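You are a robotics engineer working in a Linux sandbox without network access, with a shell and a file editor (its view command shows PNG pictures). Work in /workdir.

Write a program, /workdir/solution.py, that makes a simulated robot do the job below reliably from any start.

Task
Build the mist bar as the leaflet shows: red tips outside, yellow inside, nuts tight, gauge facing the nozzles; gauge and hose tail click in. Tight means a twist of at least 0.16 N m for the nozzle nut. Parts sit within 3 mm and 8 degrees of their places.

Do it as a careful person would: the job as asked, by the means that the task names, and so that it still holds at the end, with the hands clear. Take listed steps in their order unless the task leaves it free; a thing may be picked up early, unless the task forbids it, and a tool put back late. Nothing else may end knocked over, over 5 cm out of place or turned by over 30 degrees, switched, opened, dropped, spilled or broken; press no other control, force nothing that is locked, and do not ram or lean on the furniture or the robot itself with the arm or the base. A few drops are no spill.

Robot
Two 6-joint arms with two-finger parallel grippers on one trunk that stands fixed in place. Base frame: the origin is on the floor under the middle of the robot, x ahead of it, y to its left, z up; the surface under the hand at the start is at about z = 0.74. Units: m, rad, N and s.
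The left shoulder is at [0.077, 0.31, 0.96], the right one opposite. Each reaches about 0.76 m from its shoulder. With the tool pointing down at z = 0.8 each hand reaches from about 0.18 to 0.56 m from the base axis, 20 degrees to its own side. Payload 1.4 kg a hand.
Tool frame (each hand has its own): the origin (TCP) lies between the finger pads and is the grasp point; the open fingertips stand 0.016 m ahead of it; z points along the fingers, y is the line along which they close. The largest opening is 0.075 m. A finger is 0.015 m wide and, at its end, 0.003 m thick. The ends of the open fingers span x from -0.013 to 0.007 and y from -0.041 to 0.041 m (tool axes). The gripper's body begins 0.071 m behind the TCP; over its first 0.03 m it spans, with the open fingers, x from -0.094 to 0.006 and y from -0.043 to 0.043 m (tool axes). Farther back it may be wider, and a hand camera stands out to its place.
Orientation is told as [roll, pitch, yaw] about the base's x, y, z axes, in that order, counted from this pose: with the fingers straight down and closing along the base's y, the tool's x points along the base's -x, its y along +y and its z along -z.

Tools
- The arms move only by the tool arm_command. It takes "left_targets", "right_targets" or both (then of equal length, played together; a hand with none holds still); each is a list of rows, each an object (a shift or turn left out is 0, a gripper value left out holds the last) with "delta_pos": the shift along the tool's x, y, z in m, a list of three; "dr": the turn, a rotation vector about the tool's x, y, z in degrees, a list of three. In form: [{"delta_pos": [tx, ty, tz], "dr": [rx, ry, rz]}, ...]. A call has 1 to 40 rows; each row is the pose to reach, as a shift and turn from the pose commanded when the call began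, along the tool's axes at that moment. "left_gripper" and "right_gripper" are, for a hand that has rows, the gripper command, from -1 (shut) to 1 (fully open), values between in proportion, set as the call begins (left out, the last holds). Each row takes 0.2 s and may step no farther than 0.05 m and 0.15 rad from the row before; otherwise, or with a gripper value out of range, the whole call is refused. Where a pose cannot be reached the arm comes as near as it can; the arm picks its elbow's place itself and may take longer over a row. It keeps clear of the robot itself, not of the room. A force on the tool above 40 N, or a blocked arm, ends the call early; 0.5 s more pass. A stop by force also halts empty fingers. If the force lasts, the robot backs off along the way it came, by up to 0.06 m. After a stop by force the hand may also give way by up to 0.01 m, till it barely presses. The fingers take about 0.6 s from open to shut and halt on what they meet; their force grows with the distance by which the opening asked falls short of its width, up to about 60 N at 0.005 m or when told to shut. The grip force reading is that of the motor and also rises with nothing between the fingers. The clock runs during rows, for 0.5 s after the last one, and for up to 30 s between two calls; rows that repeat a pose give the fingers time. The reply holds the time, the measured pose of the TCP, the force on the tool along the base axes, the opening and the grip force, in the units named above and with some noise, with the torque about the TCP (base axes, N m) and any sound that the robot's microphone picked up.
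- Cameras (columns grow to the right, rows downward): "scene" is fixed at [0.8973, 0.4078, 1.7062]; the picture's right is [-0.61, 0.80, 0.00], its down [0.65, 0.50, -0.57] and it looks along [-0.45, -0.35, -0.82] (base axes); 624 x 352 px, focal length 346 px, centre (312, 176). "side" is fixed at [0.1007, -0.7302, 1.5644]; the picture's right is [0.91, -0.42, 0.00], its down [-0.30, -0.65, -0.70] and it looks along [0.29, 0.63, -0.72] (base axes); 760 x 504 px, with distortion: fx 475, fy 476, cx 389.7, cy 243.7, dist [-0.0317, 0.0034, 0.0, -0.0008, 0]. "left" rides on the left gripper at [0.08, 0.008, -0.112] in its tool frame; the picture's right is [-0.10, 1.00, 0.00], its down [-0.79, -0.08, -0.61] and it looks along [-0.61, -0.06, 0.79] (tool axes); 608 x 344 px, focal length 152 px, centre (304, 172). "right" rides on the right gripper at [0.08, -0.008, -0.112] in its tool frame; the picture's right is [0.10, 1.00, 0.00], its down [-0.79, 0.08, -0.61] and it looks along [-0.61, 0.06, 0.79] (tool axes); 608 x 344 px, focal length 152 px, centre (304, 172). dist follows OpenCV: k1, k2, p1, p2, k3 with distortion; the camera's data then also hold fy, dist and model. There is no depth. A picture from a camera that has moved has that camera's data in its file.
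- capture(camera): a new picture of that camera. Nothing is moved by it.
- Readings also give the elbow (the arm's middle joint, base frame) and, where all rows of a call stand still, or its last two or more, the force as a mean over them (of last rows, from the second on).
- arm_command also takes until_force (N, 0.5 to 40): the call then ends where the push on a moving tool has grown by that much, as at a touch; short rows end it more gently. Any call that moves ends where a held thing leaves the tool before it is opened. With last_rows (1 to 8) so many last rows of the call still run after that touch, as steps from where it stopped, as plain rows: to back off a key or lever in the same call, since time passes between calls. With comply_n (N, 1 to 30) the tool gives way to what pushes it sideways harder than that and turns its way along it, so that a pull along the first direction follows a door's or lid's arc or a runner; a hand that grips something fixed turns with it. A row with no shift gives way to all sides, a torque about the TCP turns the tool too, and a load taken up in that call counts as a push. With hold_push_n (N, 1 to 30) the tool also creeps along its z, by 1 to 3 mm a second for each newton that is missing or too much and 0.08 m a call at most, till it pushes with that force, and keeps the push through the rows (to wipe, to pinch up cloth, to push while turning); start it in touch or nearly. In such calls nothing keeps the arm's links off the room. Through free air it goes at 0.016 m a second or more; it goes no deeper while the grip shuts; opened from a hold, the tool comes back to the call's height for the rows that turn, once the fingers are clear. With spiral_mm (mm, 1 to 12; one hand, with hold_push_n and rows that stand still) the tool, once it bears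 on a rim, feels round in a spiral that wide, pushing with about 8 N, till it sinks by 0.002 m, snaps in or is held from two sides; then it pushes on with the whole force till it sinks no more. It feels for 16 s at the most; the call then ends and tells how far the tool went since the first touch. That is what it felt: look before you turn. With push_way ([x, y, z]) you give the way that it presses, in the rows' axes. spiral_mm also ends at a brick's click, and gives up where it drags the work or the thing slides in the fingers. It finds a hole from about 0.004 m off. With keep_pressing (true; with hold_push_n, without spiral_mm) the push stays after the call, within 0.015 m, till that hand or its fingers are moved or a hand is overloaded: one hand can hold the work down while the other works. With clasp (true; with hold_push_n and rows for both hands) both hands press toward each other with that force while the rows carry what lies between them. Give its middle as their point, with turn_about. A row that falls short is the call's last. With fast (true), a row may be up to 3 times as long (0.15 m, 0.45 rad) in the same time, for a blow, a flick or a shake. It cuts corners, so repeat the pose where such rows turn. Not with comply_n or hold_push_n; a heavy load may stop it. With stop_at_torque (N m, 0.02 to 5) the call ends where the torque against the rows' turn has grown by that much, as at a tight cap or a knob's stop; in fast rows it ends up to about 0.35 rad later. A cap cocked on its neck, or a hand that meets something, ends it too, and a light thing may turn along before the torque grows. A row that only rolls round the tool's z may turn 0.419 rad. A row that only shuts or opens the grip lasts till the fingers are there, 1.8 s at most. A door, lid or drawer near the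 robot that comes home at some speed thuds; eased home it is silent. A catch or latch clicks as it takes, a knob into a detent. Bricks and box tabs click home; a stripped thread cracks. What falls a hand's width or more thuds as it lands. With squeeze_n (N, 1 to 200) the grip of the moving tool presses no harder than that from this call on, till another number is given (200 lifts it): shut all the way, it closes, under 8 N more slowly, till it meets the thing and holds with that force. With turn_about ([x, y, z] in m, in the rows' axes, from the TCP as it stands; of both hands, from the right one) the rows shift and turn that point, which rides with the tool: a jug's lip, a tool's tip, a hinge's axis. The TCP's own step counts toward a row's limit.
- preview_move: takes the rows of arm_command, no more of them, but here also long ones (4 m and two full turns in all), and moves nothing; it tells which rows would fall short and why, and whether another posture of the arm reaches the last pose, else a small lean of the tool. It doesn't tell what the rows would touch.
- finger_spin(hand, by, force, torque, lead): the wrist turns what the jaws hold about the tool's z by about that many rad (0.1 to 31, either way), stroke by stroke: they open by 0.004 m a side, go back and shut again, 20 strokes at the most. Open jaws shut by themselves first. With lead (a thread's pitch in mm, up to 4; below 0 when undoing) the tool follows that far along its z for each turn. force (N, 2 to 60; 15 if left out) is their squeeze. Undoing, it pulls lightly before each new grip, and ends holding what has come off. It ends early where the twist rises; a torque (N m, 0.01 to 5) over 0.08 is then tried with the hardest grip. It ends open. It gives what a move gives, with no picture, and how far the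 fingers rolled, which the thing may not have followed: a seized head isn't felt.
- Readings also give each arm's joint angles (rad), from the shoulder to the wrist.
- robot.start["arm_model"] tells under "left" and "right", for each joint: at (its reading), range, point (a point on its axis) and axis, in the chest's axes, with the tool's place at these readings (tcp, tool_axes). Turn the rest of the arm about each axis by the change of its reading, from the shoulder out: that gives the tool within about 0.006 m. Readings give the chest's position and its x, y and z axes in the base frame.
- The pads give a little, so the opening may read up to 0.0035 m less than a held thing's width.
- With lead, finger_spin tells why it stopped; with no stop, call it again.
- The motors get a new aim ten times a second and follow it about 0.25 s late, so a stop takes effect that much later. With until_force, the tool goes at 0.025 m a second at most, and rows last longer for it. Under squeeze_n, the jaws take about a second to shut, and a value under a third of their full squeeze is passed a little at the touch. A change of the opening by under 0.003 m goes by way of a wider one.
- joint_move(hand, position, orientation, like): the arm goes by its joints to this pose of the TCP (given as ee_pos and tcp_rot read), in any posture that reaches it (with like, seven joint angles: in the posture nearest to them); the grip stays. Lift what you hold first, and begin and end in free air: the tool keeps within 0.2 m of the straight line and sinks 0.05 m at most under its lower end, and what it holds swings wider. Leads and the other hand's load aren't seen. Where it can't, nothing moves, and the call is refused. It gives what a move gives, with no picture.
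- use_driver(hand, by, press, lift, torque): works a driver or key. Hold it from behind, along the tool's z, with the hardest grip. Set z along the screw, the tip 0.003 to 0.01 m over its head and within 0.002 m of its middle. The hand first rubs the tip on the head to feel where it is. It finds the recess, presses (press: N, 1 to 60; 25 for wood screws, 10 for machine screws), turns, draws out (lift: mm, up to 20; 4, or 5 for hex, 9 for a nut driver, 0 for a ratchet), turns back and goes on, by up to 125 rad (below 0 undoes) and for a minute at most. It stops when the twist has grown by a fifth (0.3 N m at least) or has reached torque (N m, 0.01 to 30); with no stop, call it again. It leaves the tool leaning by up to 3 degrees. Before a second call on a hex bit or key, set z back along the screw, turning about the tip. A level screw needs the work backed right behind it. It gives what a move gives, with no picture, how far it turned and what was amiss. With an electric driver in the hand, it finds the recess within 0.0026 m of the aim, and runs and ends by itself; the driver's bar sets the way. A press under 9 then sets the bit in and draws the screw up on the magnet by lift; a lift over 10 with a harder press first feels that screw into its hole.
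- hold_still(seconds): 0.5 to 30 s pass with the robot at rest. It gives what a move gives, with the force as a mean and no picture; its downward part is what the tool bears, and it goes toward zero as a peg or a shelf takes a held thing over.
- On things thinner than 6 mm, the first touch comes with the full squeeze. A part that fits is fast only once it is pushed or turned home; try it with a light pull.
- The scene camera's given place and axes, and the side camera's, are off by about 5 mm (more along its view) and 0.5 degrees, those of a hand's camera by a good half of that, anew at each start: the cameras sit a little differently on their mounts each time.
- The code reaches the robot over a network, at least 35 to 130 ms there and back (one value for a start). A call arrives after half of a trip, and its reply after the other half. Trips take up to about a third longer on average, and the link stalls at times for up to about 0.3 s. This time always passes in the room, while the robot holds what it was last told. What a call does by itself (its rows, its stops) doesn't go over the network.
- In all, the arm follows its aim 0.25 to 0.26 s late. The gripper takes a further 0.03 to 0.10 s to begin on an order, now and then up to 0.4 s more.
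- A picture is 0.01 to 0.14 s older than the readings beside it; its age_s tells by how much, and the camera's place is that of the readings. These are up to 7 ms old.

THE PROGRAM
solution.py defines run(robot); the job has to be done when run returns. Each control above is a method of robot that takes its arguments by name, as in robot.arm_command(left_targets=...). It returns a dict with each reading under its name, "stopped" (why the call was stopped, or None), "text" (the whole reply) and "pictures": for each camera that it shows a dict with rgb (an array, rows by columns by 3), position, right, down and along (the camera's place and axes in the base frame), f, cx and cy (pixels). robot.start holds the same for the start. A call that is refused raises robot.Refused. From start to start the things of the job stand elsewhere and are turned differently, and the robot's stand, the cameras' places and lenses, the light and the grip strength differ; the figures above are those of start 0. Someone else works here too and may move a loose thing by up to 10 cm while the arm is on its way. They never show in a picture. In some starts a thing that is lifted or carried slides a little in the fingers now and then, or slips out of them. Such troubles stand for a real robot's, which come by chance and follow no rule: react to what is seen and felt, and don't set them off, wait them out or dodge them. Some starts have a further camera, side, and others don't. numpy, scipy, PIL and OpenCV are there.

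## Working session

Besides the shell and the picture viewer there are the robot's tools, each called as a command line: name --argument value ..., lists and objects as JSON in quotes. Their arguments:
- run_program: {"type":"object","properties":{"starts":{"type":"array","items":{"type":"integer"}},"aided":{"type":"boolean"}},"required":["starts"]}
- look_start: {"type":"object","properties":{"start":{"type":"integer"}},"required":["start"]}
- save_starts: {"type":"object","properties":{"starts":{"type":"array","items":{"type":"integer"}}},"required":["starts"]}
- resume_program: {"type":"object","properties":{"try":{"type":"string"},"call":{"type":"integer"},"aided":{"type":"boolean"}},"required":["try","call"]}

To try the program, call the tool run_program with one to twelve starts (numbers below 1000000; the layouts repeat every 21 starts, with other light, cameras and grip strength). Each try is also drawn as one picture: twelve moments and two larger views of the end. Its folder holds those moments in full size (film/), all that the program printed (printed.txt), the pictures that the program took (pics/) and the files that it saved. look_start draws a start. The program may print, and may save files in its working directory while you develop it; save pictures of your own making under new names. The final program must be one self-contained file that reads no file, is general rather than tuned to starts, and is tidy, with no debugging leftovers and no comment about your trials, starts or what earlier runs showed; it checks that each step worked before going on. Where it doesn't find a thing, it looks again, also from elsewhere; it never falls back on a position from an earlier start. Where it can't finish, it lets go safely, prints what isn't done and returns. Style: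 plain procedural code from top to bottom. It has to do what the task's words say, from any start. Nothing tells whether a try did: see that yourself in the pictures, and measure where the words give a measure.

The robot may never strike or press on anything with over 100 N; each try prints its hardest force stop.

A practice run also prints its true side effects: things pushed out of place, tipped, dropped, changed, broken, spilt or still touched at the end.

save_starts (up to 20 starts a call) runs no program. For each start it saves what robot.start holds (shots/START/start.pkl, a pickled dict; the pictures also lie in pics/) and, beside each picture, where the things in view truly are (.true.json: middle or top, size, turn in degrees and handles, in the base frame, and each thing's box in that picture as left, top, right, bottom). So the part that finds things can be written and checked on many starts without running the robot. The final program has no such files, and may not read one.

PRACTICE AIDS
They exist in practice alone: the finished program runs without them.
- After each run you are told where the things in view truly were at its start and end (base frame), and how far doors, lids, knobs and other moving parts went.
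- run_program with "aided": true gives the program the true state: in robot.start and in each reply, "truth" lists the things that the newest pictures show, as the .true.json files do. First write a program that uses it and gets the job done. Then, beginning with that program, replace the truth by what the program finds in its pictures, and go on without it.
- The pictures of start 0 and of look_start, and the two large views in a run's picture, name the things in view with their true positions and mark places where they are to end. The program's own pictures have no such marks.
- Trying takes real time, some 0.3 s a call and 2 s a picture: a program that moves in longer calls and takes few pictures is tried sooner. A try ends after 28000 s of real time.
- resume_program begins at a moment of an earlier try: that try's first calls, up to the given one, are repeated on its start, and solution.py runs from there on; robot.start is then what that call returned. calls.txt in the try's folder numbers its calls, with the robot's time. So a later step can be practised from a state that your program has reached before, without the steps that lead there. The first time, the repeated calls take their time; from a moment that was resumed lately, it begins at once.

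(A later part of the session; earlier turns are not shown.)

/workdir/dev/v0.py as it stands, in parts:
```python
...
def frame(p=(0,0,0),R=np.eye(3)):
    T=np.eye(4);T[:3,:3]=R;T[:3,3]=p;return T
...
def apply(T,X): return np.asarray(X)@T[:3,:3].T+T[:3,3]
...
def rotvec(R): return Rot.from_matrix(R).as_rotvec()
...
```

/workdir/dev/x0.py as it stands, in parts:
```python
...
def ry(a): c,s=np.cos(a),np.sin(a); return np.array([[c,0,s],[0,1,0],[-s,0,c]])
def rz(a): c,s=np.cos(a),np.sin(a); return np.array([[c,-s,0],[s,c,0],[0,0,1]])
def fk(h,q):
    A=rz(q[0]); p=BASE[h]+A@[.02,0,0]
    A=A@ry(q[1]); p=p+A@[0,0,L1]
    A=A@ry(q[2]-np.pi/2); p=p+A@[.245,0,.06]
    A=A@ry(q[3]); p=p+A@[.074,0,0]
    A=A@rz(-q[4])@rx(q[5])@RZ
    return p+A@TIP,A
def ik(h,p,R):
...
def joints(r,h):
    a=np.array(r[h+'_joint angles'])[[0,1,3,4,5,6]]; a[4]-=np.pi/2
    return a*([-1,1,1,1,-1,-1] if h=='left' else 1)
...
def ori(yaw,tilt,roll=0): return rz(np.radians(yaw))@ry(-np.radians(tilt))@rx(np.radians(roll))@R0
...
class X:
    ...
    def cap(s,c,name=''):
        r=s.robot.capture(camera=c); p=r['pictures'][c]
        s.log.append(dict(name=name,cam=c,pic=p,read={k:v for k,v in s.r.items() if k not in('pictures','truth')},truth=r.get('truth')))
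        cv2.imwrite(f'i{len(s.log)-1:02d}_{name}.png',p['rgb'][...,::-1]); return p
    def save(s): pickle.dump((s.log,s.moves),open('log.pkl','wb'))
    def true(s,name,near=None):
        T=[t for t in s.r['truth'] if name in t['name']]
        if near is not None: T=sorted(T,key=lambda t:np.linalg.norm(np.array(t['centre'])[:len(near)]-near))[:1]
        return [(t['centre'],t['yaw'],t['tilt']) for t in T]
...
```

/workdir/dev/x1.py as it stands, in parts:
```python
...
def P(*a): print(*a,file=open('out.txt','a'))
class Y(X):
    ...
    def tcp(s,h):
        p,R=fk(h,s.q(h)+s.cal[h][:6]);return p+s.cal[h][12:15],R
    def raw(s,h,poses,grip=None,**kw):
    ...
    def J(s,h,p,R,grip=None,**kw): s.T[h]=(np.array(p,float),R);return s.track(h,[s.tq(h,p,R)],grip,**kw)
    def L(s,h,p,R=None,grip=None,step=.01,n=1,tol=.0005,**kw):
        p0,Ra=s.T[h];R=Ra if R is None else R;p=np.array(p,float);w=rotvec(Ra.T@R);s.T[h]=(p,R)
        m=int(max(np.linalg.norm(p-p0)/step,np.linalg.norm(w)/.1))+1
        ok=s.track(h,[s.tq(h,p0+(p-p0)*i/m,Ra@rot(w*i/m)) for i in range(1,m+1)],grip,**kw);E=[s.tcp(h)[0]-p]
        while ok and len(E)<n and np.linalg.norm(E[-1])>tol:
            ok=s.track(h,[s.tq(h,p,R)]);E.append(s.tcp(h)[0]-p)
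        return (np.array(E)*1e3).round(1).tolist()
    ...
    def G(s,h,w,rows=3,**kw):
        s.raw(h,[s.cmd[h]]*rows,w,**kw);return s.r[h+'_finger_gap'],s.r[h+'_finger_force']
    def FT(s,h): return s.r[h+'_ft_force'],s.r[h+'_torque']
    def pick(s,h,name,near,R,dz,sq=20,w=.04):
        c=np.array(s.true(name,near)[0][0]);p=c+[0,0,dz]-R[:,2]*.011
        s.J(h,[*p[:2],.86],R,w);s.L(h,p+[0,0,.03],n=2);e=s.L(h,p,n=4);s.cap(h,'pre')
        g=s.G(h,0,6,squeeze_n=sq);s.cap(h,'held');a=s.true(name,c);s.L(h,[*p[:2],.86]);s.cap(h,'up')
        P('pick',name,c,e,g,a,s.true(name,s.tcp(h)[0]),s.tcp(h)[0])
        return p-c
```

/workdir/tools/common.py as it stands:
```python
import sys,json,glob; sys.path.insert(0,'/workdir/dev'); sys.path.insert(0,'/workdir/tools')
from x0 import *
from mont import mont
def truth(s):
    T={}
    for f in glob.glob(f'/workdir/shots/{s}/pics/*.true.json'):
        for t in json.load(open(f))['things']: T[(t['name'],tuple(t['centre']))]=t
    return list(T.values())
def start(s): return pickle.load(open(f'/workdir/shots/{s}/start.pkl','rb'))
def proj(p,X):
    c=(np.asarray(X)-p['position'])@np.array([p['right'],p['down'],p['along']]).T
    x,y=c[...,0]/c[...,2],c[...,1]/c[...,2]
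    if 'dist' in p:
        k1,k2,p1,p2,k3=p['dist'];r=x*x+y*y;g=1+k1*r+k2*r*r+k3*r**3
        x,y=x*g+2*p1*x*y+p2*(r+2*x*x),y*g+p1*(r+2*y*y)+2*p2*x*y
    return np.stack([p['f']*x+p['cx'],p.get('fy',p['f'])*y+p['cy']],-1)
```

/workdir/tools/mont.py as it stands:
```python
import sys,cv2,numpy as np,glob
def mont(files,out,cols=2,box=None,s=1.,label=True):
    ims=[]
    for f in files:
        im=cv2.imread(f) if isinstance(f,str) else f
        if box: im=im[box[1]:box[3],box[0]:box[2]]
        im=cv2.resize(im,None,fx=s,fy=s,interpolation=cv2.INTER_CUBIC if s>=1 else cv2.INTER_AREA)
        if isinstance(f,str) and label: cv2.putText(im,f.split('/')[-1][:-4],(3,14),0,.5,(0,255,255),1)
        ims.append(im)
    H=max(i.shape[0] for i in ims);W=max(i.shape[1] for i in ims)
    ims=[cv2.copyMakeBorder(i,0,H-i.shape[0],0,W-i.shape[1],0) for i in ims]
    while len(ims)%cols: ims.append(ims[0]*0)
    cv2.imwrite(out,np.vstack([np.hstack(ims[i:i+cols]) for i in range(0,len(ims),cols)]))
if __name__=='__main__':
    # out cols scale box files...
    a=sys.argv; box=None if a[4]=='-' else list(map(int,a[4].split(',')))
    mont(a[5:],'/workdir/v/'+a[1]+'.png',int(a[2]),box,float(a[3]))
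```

```bash
cd /workdir; cat >> dev/x1.py <<'E'
def jacob(h,q): 
    p,R=fk(h,q);o=[]
    for j in range(6):
        a,B=fk(h,q+np.eye(6)[j]*1e-5);o.append(np.r_[a-p,rotvec(B@R.T)]*1e5)
    return np.array(o).T
KP=np.array([80,80,80,10,10,10.])
E
python3 - <<'E'
import sys;sys.path.insert(0,'tools')
from common import *
from x1 import jacob
f=lambda v,d=0:' '.join('%*.*f'%(5+d,d,a) for a in v)
for run,h,sl in(('006_start3','left',np.s_[-7:]),('007_start0','right',np.s_[-8:-3])):
    _,mv=pickle.load(open(f'runs/{run}/log.pkl','rb'))
    for _,c,r in mv[sl]:
        q=joints(r,h);print(f((ik(h,*c)-q)*1e3),'|',f(-jacob(h,q).T@np.r_[r[h+'_ft_force'],r[h+'_torque']],2))
E
cat > solution.py <<'E'
import sys; sys.path.insert(0,'/workdir/dev')
from x1 import *
def run(robot):
    x=Y(robot);rng=np.random.default_rng(0)
    try:
        c,yaw,_=x.true('manifold')[0];M=frame([*c[:2],.74],rz(np.radians(yaw)))
        N=[apply(M,[k*.058,-.021,.07]) for k in(-1.5,-.5,.5,1.5)]
        def peck(h,R,name,off,n,zc,depth,need):
            p=n+off+[0,0,zc];x.J(h,p+[0,0,.04],R);x.L(h,p+[0,0,.012],R);x.cap(h,'over')
            off=x.tcp(h)[0]-x.true(name,n)[0][0];p=n+off+[0,0,zc];bias=np.zeros(3)
            for i in range(14):
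                aim=p+np.r_[rng.normal(size=2)*.0003*min(i,4),0];q=aim+bias
                x.L(h,q+[0,0,.012]);x.L(h,q-[0,0,depth],step=.0025,learn=False);e=x.tcp(h)[0]-aim;bias[:2]-=.6*e[:2]
                P(name,((aim-p)*1e3).round(1)[:2],(e*1e3).round(1),x.true(name,n),x.FT(h)[0])
                if e[2]<-need: x.cap(h,'in');return True
        def press(h,name,n,Fs):
            for F in Fs:
                q=x.q(h);c=ik(h,*x.cmd[h]);t=q+jacob(h,q).T@[0,0,-F,0,0,0]/KP
                x.raw(h,[fk(h,c+(t-c)*k/3) for k in(1,2,3)]);P('press',F,x.true(name,n),x.FT(h),x.tcp(h)[0],x.true('manif'))
            q=x.q(h);c=ik(h,*x.cmd[h]);x.raw(h,[fk(h,c+(q-c)*k/6) for k in range(1,7)]);x.T[h]=x.tcp(h)
        def rel(h,name,n,w=.04):
            x.G(h,w);x.L(h,[*x.T[h][0][:2],.89]);P('released',x.true(name,n));x.cap(h,'done')
        if abs(c[1])<.01:
            h='right';R=ori(25,28);n=apply(M,[.058,.047,.06])
            off=x.pick(h,'hose',[.3,-.2],R,-.002,sq=200,w=.05)
            if peck(h,R,'hose',off,n,.028,.007,.003): press(h,'hose',n,[4,8,12,16,20,25,30,-6])
            rel(h,'hose',n,.05)
            p=apply(M,[0,-.021,.04]);R=ori(90,0);h='left';R=ry(-.35)@ori(-90,0);x.J('right',[.25,-.45,.95],ori(-40,0))
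            x.J(h,[*p[:2],.88],R,.075);x.L(h,p,n=2);P(x.G(h,0,6))
            for i in range(1,6): P('drag',x.L(h,p+[-.022*i,0,0.005],learn=False),x.FT(h),x.true('manif'))
            press(h,'manif',p,[]);rel(h,'manif',p,.075);return
        if c[1]>.07:
            h='left';n=apply(M,[-.058,.047,.06]);R=ori(-38,30)
            off=x.pick(h,'gauge',[.6,.3],R,.018,sq=200,w=.06);R=ori(yaw,30)
            if peck(h,R,'gauge',rz(np.radians(yaw+38))@off,n,.0395,.007,.003): press(h,'gauge',n,[4,8,12,16,20,25,30,-6])
            p,R=x.T[h];P('turn',x.L(h,p,rz(.3)@R),x.true('gauge'),x.FT(h));rel(h,'gauge',n,.06);return
        h='left';n=N[2];R=ori(-30,25)
        off=x.pick(h,'strainer',[.437,.27],R,.011,sq=200);peck(h,R,'strainer',off,n,.0155,.007,.003);press(h,'strainer',n,[3,3]);rel(h,'strainer',n)
        off=x.pick(h,'red',[.40,.2],R,.005,sq=200);peck(h,R,'red',off,n,.009+.009,.006,.003);rel(h,'red',n)
        x.J(h,[.3,.4,.95],ori(20,10));h='right';R=ori(30,30)
        off=x.pick(h,'nut',[.38,-.23],R,.003,sq=35,w=.05);peck(h,R,'nut',off,n,.011+.022,.026,.02);x.G(h,.04);sq=12
        for k in range(18):
            c=np.array(x.true('nut',n)[0][0])
            def at(a): R=ori(36+a,30);return c+[0,0,.003]-R[:,2]*.011,R
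            x.L(h,*at(50));g=x.G(h,0,4,squeeze_n=sq);a=x.true('nut',n);p,R=at(-50);x.L(h,p,R,learn=False);b=x.true('nut',n)
            if k>8: P('turn',g,a,b,x.FT(h),np.degrees(rotvec(x.tcp(h)[1]@R.T)).round(1),x.true('manif'))
            if (a[0][1]-b[0][1])%360<80: sq*=1.5
            x.G(h,.038,1)
            if sq>95: break
        x.cap(h,'nut');rel(h,'nut',n)
    finally: x.save()
E
```

```text
    4    46     7   -75    10    12 |   -0.50    2.07   -0.54   -1.43    0.01    0.06
    2    52    -5   -98     1    11 |   -0.05    1.83   -1.12   -1.94   -0.21    0.12
    2    54   -12  -185   -11    14 |    0.13    2.59   -1.97   -3.13   -0.48    0.21
    2    52   -12  -163   -15    17 |    0.17    2.08   -1.76   -2.81   -0.38    0.20
    7    49   -13  -196   -14    19 |    0.07    2.71   -0.28   -1.89   -0.24    0.17
   10    56   -31  -214   -18    23 |    0.51    2.40   -1.18   -2.78   -0.37    0.16
   10    49   -27  -254   -24    25 |    0.48    1.41   -2.10   -3.23   -0.38    0.19
    1   -32   -19    18    19     4 |    0.29   -2.02   -0.50    0.11    0.43   -0.02
    5   -48   -20    11    36   -11 |    0.65   -3.72   -1.87   -0.30    0.48   -0.25
    5   -64   -28    19    45   -38 |    0.67   -5.42   -3.12   -0.56    0.70   -0.60
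    5   -79   -24    14    55   -39 |    0.05   -4.85   -1.62    0.61    0.74   -0.36
    3   -91   -27    12    55   -41 |    0.74   -5.88   -3.12   -0.28    0.61   -0.43
```

run_program --starts '[0,1,3]' --aided true

```text
start 0: the program crashed; ended at 27 s after 25 calls; force stops 0; side effects: mistbar tail is still touched; picture: runs/010_start0/film.png
truly, at the start (base frame, m): mist bar manifold middle [0.515, -0.003, 0.775], turned -89.0 degrees; nozzle strainer middle [0.389, 0.36, 0.763], turned 25.0 degrees; red spray tip middle [0.577, 0.3, 0.757], turned 30.0 degrees; nozzle strainer middle [0.445, 0.447, 0.755], turned -31.0 degrees; yellow spray tip middle [0.685, 0.311, 0.749], turned 150.0 degrees; nozzle strainer middle [0.644, 0.028, 0.755], turned 170.0 degrees; yellow spray tip middle [0.383, 0.085, 0.749], turned -127.0 degrees; nozzle strainer middle [0.647, -0.08, 0.755], turned 105.0 degrees; red spray tip middle [0.351, 0.352, 0.749], turned -7.0 degrees; nozzle nut middle [0.443, -0.507, 0.751], turned -22.0 degrees; nozzle nut middle [0.364, -0.11, 0.751], turned -134.0 degrees; nozzle nut middle [0.454, -0.357, 0.759], turned -179.0 degrees; nozzle nut middle [0.517, -0.158, 0.756], turned -148.0 degrees; pressure gauge middle [0.631, 0.211, 0.787], turned -133.0 degrees; hose tail middle [0.344, -0.245, 0.768], turned 63.0 degrees; white fittings board middle [0.507, -0.295, 0.749], turned -90.0 degrees
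truly, at the end (base frame, m): mist bar manifold middle [0.515, -0.003, 0.775], turned -89.0 degrees; nozzle strainer middle [0.389, 0.36, 0.763], turned 25.0 degrees; red spray tip middle [0.577, 0.3, 0.757], turned 30.0 degrees; nozzle strainer middle [0.445, 0.447, 0.755], turned -31.0 degrees; yellow spray tip middle [0.685, 0.311, 0.749], turned 150.0 degrees; nozzle strainer middle [0.644, 0.028, 0.755], turned 170.0 degrees; yellow spray tip middle [0.383, 0.085, 0.749], turned -127.0 degrees; nozzle strainer middle [0.647, -0.08, 0.755], turned 105.0 degrees; red spray tip middle [0.351, 0.352, 0.749], turned -7.0 degrees; nozzle nut middle [0.443, -0.507, 0.751], turned -22.0 degrees; nozzle nut middle [0.364, -0.11, 0.751], turned -134.0 degrees; nozzle nut middle [0.454, -0.357, 0.759], turned -179.0 degrees; nozzle nut middle [0.517, -0.158, 0.756], turned -148.0 degrees; pressure gauge middle [0.631, 0.211, 0.787], turned -133.0 degrees; hose tail middle [0.563, -0.06, 0.814], turned 62.0 degrees; mist bar leaflet middle [0.803, 0.007, 0.873], turned -97.0 degrees
Traceback (most recent call last):
  File "solution.py", line 26, in run
    if peck(h,R,'hose',off,n,.028,.007,.003): press(h,'hose',n,[4,8,12,16,20,25,30,-6])
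                                              ~~~~~^^^^^^^^^^^^^^^^^^^^^^^^^^^^^^^^^^^^
  File "solution.py", line 19, in press
    x.raw(h,[fk(h,c+(t-c)*k/3) for k in(1,2,3)]);P('press',F,x.true(name,n),x.FT(h),x.tcp(h)[0],x.true('manif'))
    ~~~~~^^^^^^^^^^^^^^^^^^^^^^^^^^^^^^^^^^^^^^^
  File "/workdir/dev/x1.py", line 18, in raw
    r=s.r=s.robot.arm_command(**a,**kw); s.cmd[h]=poses[k:k+40][-1]
          ~~~~~~~~~~~~~~~~~~~^^^^^^^^^^
Refused: row 1 steps farther than a row can; nothing moved

start 1: the program ran to its end; ended at 278 s after 141 calls; force stops 0; side effects: none; picture: runs/010_start1/film.png
truly, at the start (base frame, m): mist bar manifold middle [0.534, 0.052, 0.775], turned -93.0 degrees; nozzle strainer middle [0.395, 0.543, 0.755], turned -61.0 degrees; red spray tip middle [0.445, 0.417, 0.757], turned -7.0 degrees; nozzle strainer middle [0.578, 0.26, 0.763], turned 131.0 degrees; yellow spray tip middle [0.402, 0.451, 0.757], turned 14.0 degrees; nozzle strainer middle [0.523, 0.243, 0.763], turned -77.0 degrees; yellow spray tip middle [0.389, 0.34, 0.757], turned -7.0 degrees; nozzle strainer middle [0.492, 0.433, 0.763], turned -41.0 degrees; red spray tip middle [0.727, 0.132, 0.749], turned 2.0 degrees; nozzle nut middle [0.454, -0.225, 0.759], turned -9.0 degrees; nozzle nut middle [0.383, -0.211, 0.751], turned 9.0 degrees; nozzle nut middle [0.703, -0.246, 0.759], turned 134.0 degrees; nozzle nut middle [0.441, -0.428, 0.751], turned 46.0 degrees; pressure gauge middle [0.654, 0.421, 0.787], turned -16.0 degrees; hose tail middle [0.404, -0.112, 0.768], turned -42.0 degrees; white parts board middle [0.522, 0.358, 0.75], turned -93.0 degrees
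truly, at the end (base frame, m): mist bar manifold middle [0.529, 0.053, 0.775], turned -98.0 degrees; nozzle strainer middle [0.395, 0.543, 0.755], turned -61.0 degrees; red spray tip middle [0.504, 0.027, 0.824], turned -12.0 degrees; nozzle strainer middle [0.578, 0.261, 0.763], turned 131.0 degrees; yellow spray tip middle [0.403, 0.452, 0.757], turned 14.0 degrees; nozzle strainer middle [0.504, 0.026, 0.804], turned -82.0 degrees; yellow spray tip middle [0.389, 0.341, 0.757], turned -7.0 degrees; nozzle strainer middle [0.493, 0.434, 0.763], turned -41.0 degrees; red spray tip middle [0.727, 0.132, 0.749], turned 2.0 degrees; nozzle nut middle [0.454, -0.225, 0.759], turned -9.0 degrees; nozzle nut middle [0.504, 0.027, 0.814], turned 3.0 degrees; nozzle nut middle [0.703, -0.246, 0.759], turned 134.0 degrees; nozzle nut middle [0.441, -0.428, 0.751], turned 46.0 degrees; pressure gauge middle [0.655, 0.421, 0.787], turned -16.0 degrees; hose tail middle [0.404, -0.112, 0.768], turned -42.0 degrees; white parts board middle [0.523, 0.359, 0.75], turned -94.0 degrees

start 3: the program crashed; ended at 13 s after 12 calls; force stops 0; side effects: mistbar gauge is still touched; picture: runs/010_start3/film.png
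truly, at the start (base frame, m): mist bar manifold middle [0.518, 0.088, 0.775], turned -90.0 degrees; nozzle strainer middle [0.621, 0.11, 0.755], turned -16.0 degrees; red spray tip middle [0.38, 0.053, 0.749], turned 19.0 degrees; nozzle strainer middle [0.437, 0.27, 0.763], turned 160.0 degrees; yellow spray tip middle [0.356, 0.287, 0.747], turned -88.0 degrees; nozzle strainer middle [0.622, 0.053, 0.755], turned 54.0 degrees; yellow spray tip middle [0.504, 0.309, 0.757], turned 169.0 degrees; nozzle strainer middle [0.338, 0.267, 0.755], turned -109.0 degrees; red spray tip middle [0.604, 0.399, 0.757], turned -27.0 degrees; nozzle nut middle [0.513, -0.143, 0.759], turned 18.0 degrees; nozzle nut middle [0.555, -0.276, 0.759], turned -103.0 degrees; nozzle nut middle [0.404, -0.343, 0.751], turned -174.0 degrees; nozzle nut middle [0.362, -0.257, 0.751], turned -92.0 degrees; pressure gauge middle [0.632, 0.293, 0.787], turned -38.0 degrees; hose tail middle [0.477, -0.405, 0.768], turned -151.0 degrees; white fittings board middle [0.532, -0.187, 0.749], turned -92.0 degrees
truly, at the end (base frame, m): mist bar manifold middle [0.518, 0.088, 0.775], turned -90.0 degrees; nozzle strainer middle [0.621, 0.11, 0.755], turned -16.0 degrees; red spray tip middle [0.38, 0.053, 0.749], turned 19.0 degrees; nozzle strainer middle [0.437, 0.27, 0.763], turned 160.0 degrees; yellow spray tip middle [0.356, 0.287, 0.747], turned -88.0 degrees; nozzle strainer middle [0.622, 0.053, 0.755], turned 54.0 degrees; yellow spray tip middle [0.504, 0.309, 0.757], turned 169.0 degrees; nozzle strainer middle [0.338, 0.267, 0.755], turned -109.0 degrees; red spray tip middle [0.604, 0.399, 0.757], turned -27.0 degrees; nozzle nut middle [0.513, -0.143, 0.759], turned 18.0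 degrees; nozzle nut middle [0.555, -0.276, 0.759], turned -103.0 degrees; nozzle nut middle [0.404, -0.343, 0.751], turned -174.0 degrees; nozzle nut middle [0.362, -0.257, 0.751], turned -92.0 degrees; pressure gauge middle [0.62, 0.29, 0.819], turned -39.0 degrees; hose tail middle [0.477, -0.405, 0.768], turned -151.0 degrees; white parts board middle [0.507, 0.385, 0.75], turned -90.0 degrees
Traceback (most recent call last):
  File "solution.py", line 35, in run
    if peck(h,R,'gauge',rz(np.radians(yaw+38))@off,n,.0395,.007,.003): press(h,'gauge',n,[4,8,12,16,20,25,30,-6])
       ~~~~^^^^^^^^^^^^^^^^^^^^^^^^^^^^^^^^^^^^^^^^^^^^^^^^^^^^^^^^^^
  File "solution.py", line 9, in peck
    p=n+off+[0,0,zc];x.J(h,p+[0,0,.04],R);x.L(h,p+[0,0,.012],R);x.cap(h,'over')
                     ~~~^^^^^^^^^^^^^^^^^
  File "/workdir/dev/x1.py", line 48, in J
    def J(s,h,p,R,grip=None,**kw): s.T[h]=(np.array(p,float),R);return s.track(h,[s.tq(h,p,R)],grip,**kw)
                                                                                  ~~~~^^^^^^^
  File "/workdir/dev/x1.py", line 46, in tq
    if q is None: raise Exception(f'unreachable {h} {p}')
                  ^^^^^^^^^^^^^^^^^^^^^^^^^^^^^^^^^^^^^^^
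Exception: unreachable left [0.565  0.1515 0.907 ]
```

```bash
cd /workdir; for s in 0 1 3; do echo == $s; cut -c1-330 runs/010_start$s/out.txt | sed 's/, /,/g; s/[][()]/ /g; s/  */ /g; s/0\.\([0-9][0-9][0-9]\)/\1/g' ; done
```

```text
== 0
pick hose 344 -245 768 -3.6,0.1,-2.2 , 1.6,-0.3,0.9 , 2.4,-0.4,0.6 , 1.1,0.1,0.5 0225,60.1 343,-244,768 ,62.0,0 343,-244,0.85 ,62.0,0 3399 -2467 8586 
hose 0. 0. 0.3 0.5 -5.2 563,-0.06,823 ,62.0,1 0.9,0.2,0.2 
press 4 563,-0.06,0.82 ,62.0,1 3.7,0.4,2.2 , 0.03,-0.04,0.02 5605 -0608 8304 515,-003,775 ,-89.0,0 
 ! None {'heard': 'snap'}
press 8 563,-0.06,814 ,62.0,1 -2.4,-1.3,5.1 , 0.25,-0.01,0.05 5597 -0.06 8235 515,-003,775 ,-89.0,0 
press 12 563,-0.06,814 ,62.0,1 1.5,0.6,11.0 , 0.11,0.02,0.04 559 -0598 822 515,-003,775 ,-89.0,0 
press 16 563,-0.06,814 ,62.0,0 -2.3,-1.6,14.3 , 0.15,0.03,0.02 5569 -0607 0.82 515,-003,775 ,-89.0,0 
press 20 563,-0.06,814 ,62.0,0 1.5,0.2,19.2 , 0.11,0.06,0.01 5562 -0612 8181 515,-003,775 ,-89.0,0 
 ! stopped in row 3 right hand : the arm was blocked; the commanded pose is now the measured one {}
press 25 563,-0.06,814 ,62.0,0 -0.1,-0.7,3.9 , -0.1,0.09,-0.02 5599 -0598 8244 515,-003,775 ,-89.0,0 
== 1
pick strainer 523 243 763 -1.9,-1.9,-0.6 , 2.4,0.4,0.1 , -5.1,-0.5,-2.7 , 1.2,0.7,0.6 016,50.9 523,243,763 ,-77.0,0 521,242,838 ,-77.0,0 5185 2435 0.86 
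strainer 0. 0. 1.2 0.3 -1.7 512,023,824 ,-77.0,1 1.8,1.3,4.7 
strainer 0.2 0. -0.4 0. -8.8 512,024,816 ,-77.0,1 2.6,-0.9,0.9 
press 3 511,024,814 ,-77.0,1 3.8,-1.3,1.6 , -0.02,0.0,-0.02 5102 0237 8374 534,052,775 ,-93.0,0 
press 3 511,024,811 ,-77.0,1 -3.0,1.9,0.7 , -0.08,-0.06,-0.01 0.51 024 8342 534,052,775 ,-93.0,0 
released 511,024,804 ,-77.0,0 
pick red 445 417 757 0.7,0.7,-2.1 , -1.5,-1.4,-1.2 , -0.6,-1.4,-0.9 , -0.7,0.1,-0.8 0105,50.9 446,416,758 ,-7.0,1 448,417,0.85 ,-7.0,0 4436 4185 8648 
red 0. 0. 0.8 -1.1 -1.7 512,022,827 ,-7.0,1 1.2,-0.3,4.3 
red 0.4 0.3 -0.3 -0.8 -4. 511,023,825 ,-7.0,1 0.0,-0.4,1.3 
released 511,023,824 ,-7.0,0 
pick nut 383 -211 751 -2.4,0.4,-1.4 , 2.3,-0.2,0.9 , -0.3,0.6,0.0 , 0.8,-1.1,0.1 0282,30.3 383,-211,751 ,8.0,0 379,-209,849 ,9.0,0 3787 -213 8614 
nut 0. 0. -0.3 -0.7 -24.3 511,024,819 ,8.0,0 0.5,-0.2,4.3 
turn 0282,9.2 511,024,815 ,-158.0,0 511,024,815 ,101.0,0 0.7,0.7,0.1 , 0.09,0.02,0.1 0. 0.1 0.2 534,052,775 ,-93.0,0 
turn 0286,11.4 511,024,815 ,101.0,0 511,024,814 ,21.0,0 -3.3,-4.5,0.9 , -0.02,0.02,0.02 0.3 -1. 0.1 534,052,775 ,-93.0,0 
 ! stopped in row 18 right hand : the held thing left the tool; the commanded pose is now the measured one {}
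turn 0279,15.0 511,024,814 ,21.0,0 511,024,814 ,15.0,0 1.3,1.5,0.6 , 0.0,0.0,-0.01 0.2 -3.7 12.4 534,052,775 ,-93.0,0 
 ! stopped in row 18 right hand : the held thing left the tool; the commanded pose is now the measured one {}
turn 0275,15.1 511,024,814 ,15.0,0 511,024,814 ,8.0,0 2.4,1.0,0.7 , 0.02,0.02,-0.05 0.6 -3.9 7.1 534,052,775 ,-93.0,0 
 ! stopped in row 17 right hand : the held thing left the tool; the commanded pose is now the measured one {}
turn 0275,24.4 511,024,814 ,8.0,0 511,024,814 ,8.0,0 5.4,4.4,1.5 , -0.05,0.02,-0.08 1.1 -3.8 17.5 534,052,775 ,-93.0,0 
 ! stopped in row 16 right hand : the held thing left the tool; the commanded pose is now the measured one {}
turn 0275,39.7 511,024,814 ,8.0,0 511,024,814 ,8.0,0 4.5,1.8,1.8 , -0.02,0.0,0.0 1.2 -3.9 20.3 533,052,775 ,-94.0,0 
turn 0275,50.9 511,024,814 ,8.0,0 507,025,814 ,6.0,0 -1.9,-5.9,-2.4 , 0.06,-0.09,0.32 0.8 -1.8 0.2 531,052,775 ,-96.0,0 
turn 0275,50.8 507,025,814 ,6.0,0 504,027,814 ,3.0,0 -0.3,-1.3,0.7 , -0.06,0.09,0.63 -0.3 1.1 3.8 529,053,775 ,-98.0,0 
released 504,027,814 ,3.0,0 
== 3
pick gauge 632 293 787 0.9,-2.5,0.6 , -2.3,0.0,-2.5 , -2.0,-1.1,-1.9 , 0.0,0.3,-2.4 0216,55.1 628,289,788 ,-39.0,2 0.62,0.29,819 ,-39.0,3 6197 2949 8407 
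```

```bash
cd /workdir; ls; ls dev tools runs v | head -100; wc -l dev/*.py tools/*.py
```

```text
dev
pics
runs
shots
solution.py
start0
tools
v
dev:
__pycache__
cal.pkl
v0.py
x0.py
x1.py

runs:
003_start0
004_start0
005_start0
005_start1
005_start3
006_start3
007_start0
007_start1
007_start3
008_start0
008_start3
009_start0
010_start0
010_start1
010_start3

tools:
common.py
crop.py
fr.py
mont.py
t1.py
t2.py
t3.py
t4.py
t5.py
t6.py
t7.py
t8.py

v:
a.png
b.png
cal.pkl
cal2.pkl
cal3.pkl
top.txt
  116 dev/v0.py
   85 dev/x0.py
   88 dev/x1.py
   16 tools/common.py
    7 tools/crop.py
   16 tools/fr.py
   17 tools/mont.py
   11 tools/t1.py
   30 tools/t2.py
   46 tools/t3.py
   39 tools/t4.py
    5 tools/t5.py
   31 tools/t6.py
   21 tools/t7.py
    7 tools/t8.py
  535 total
```

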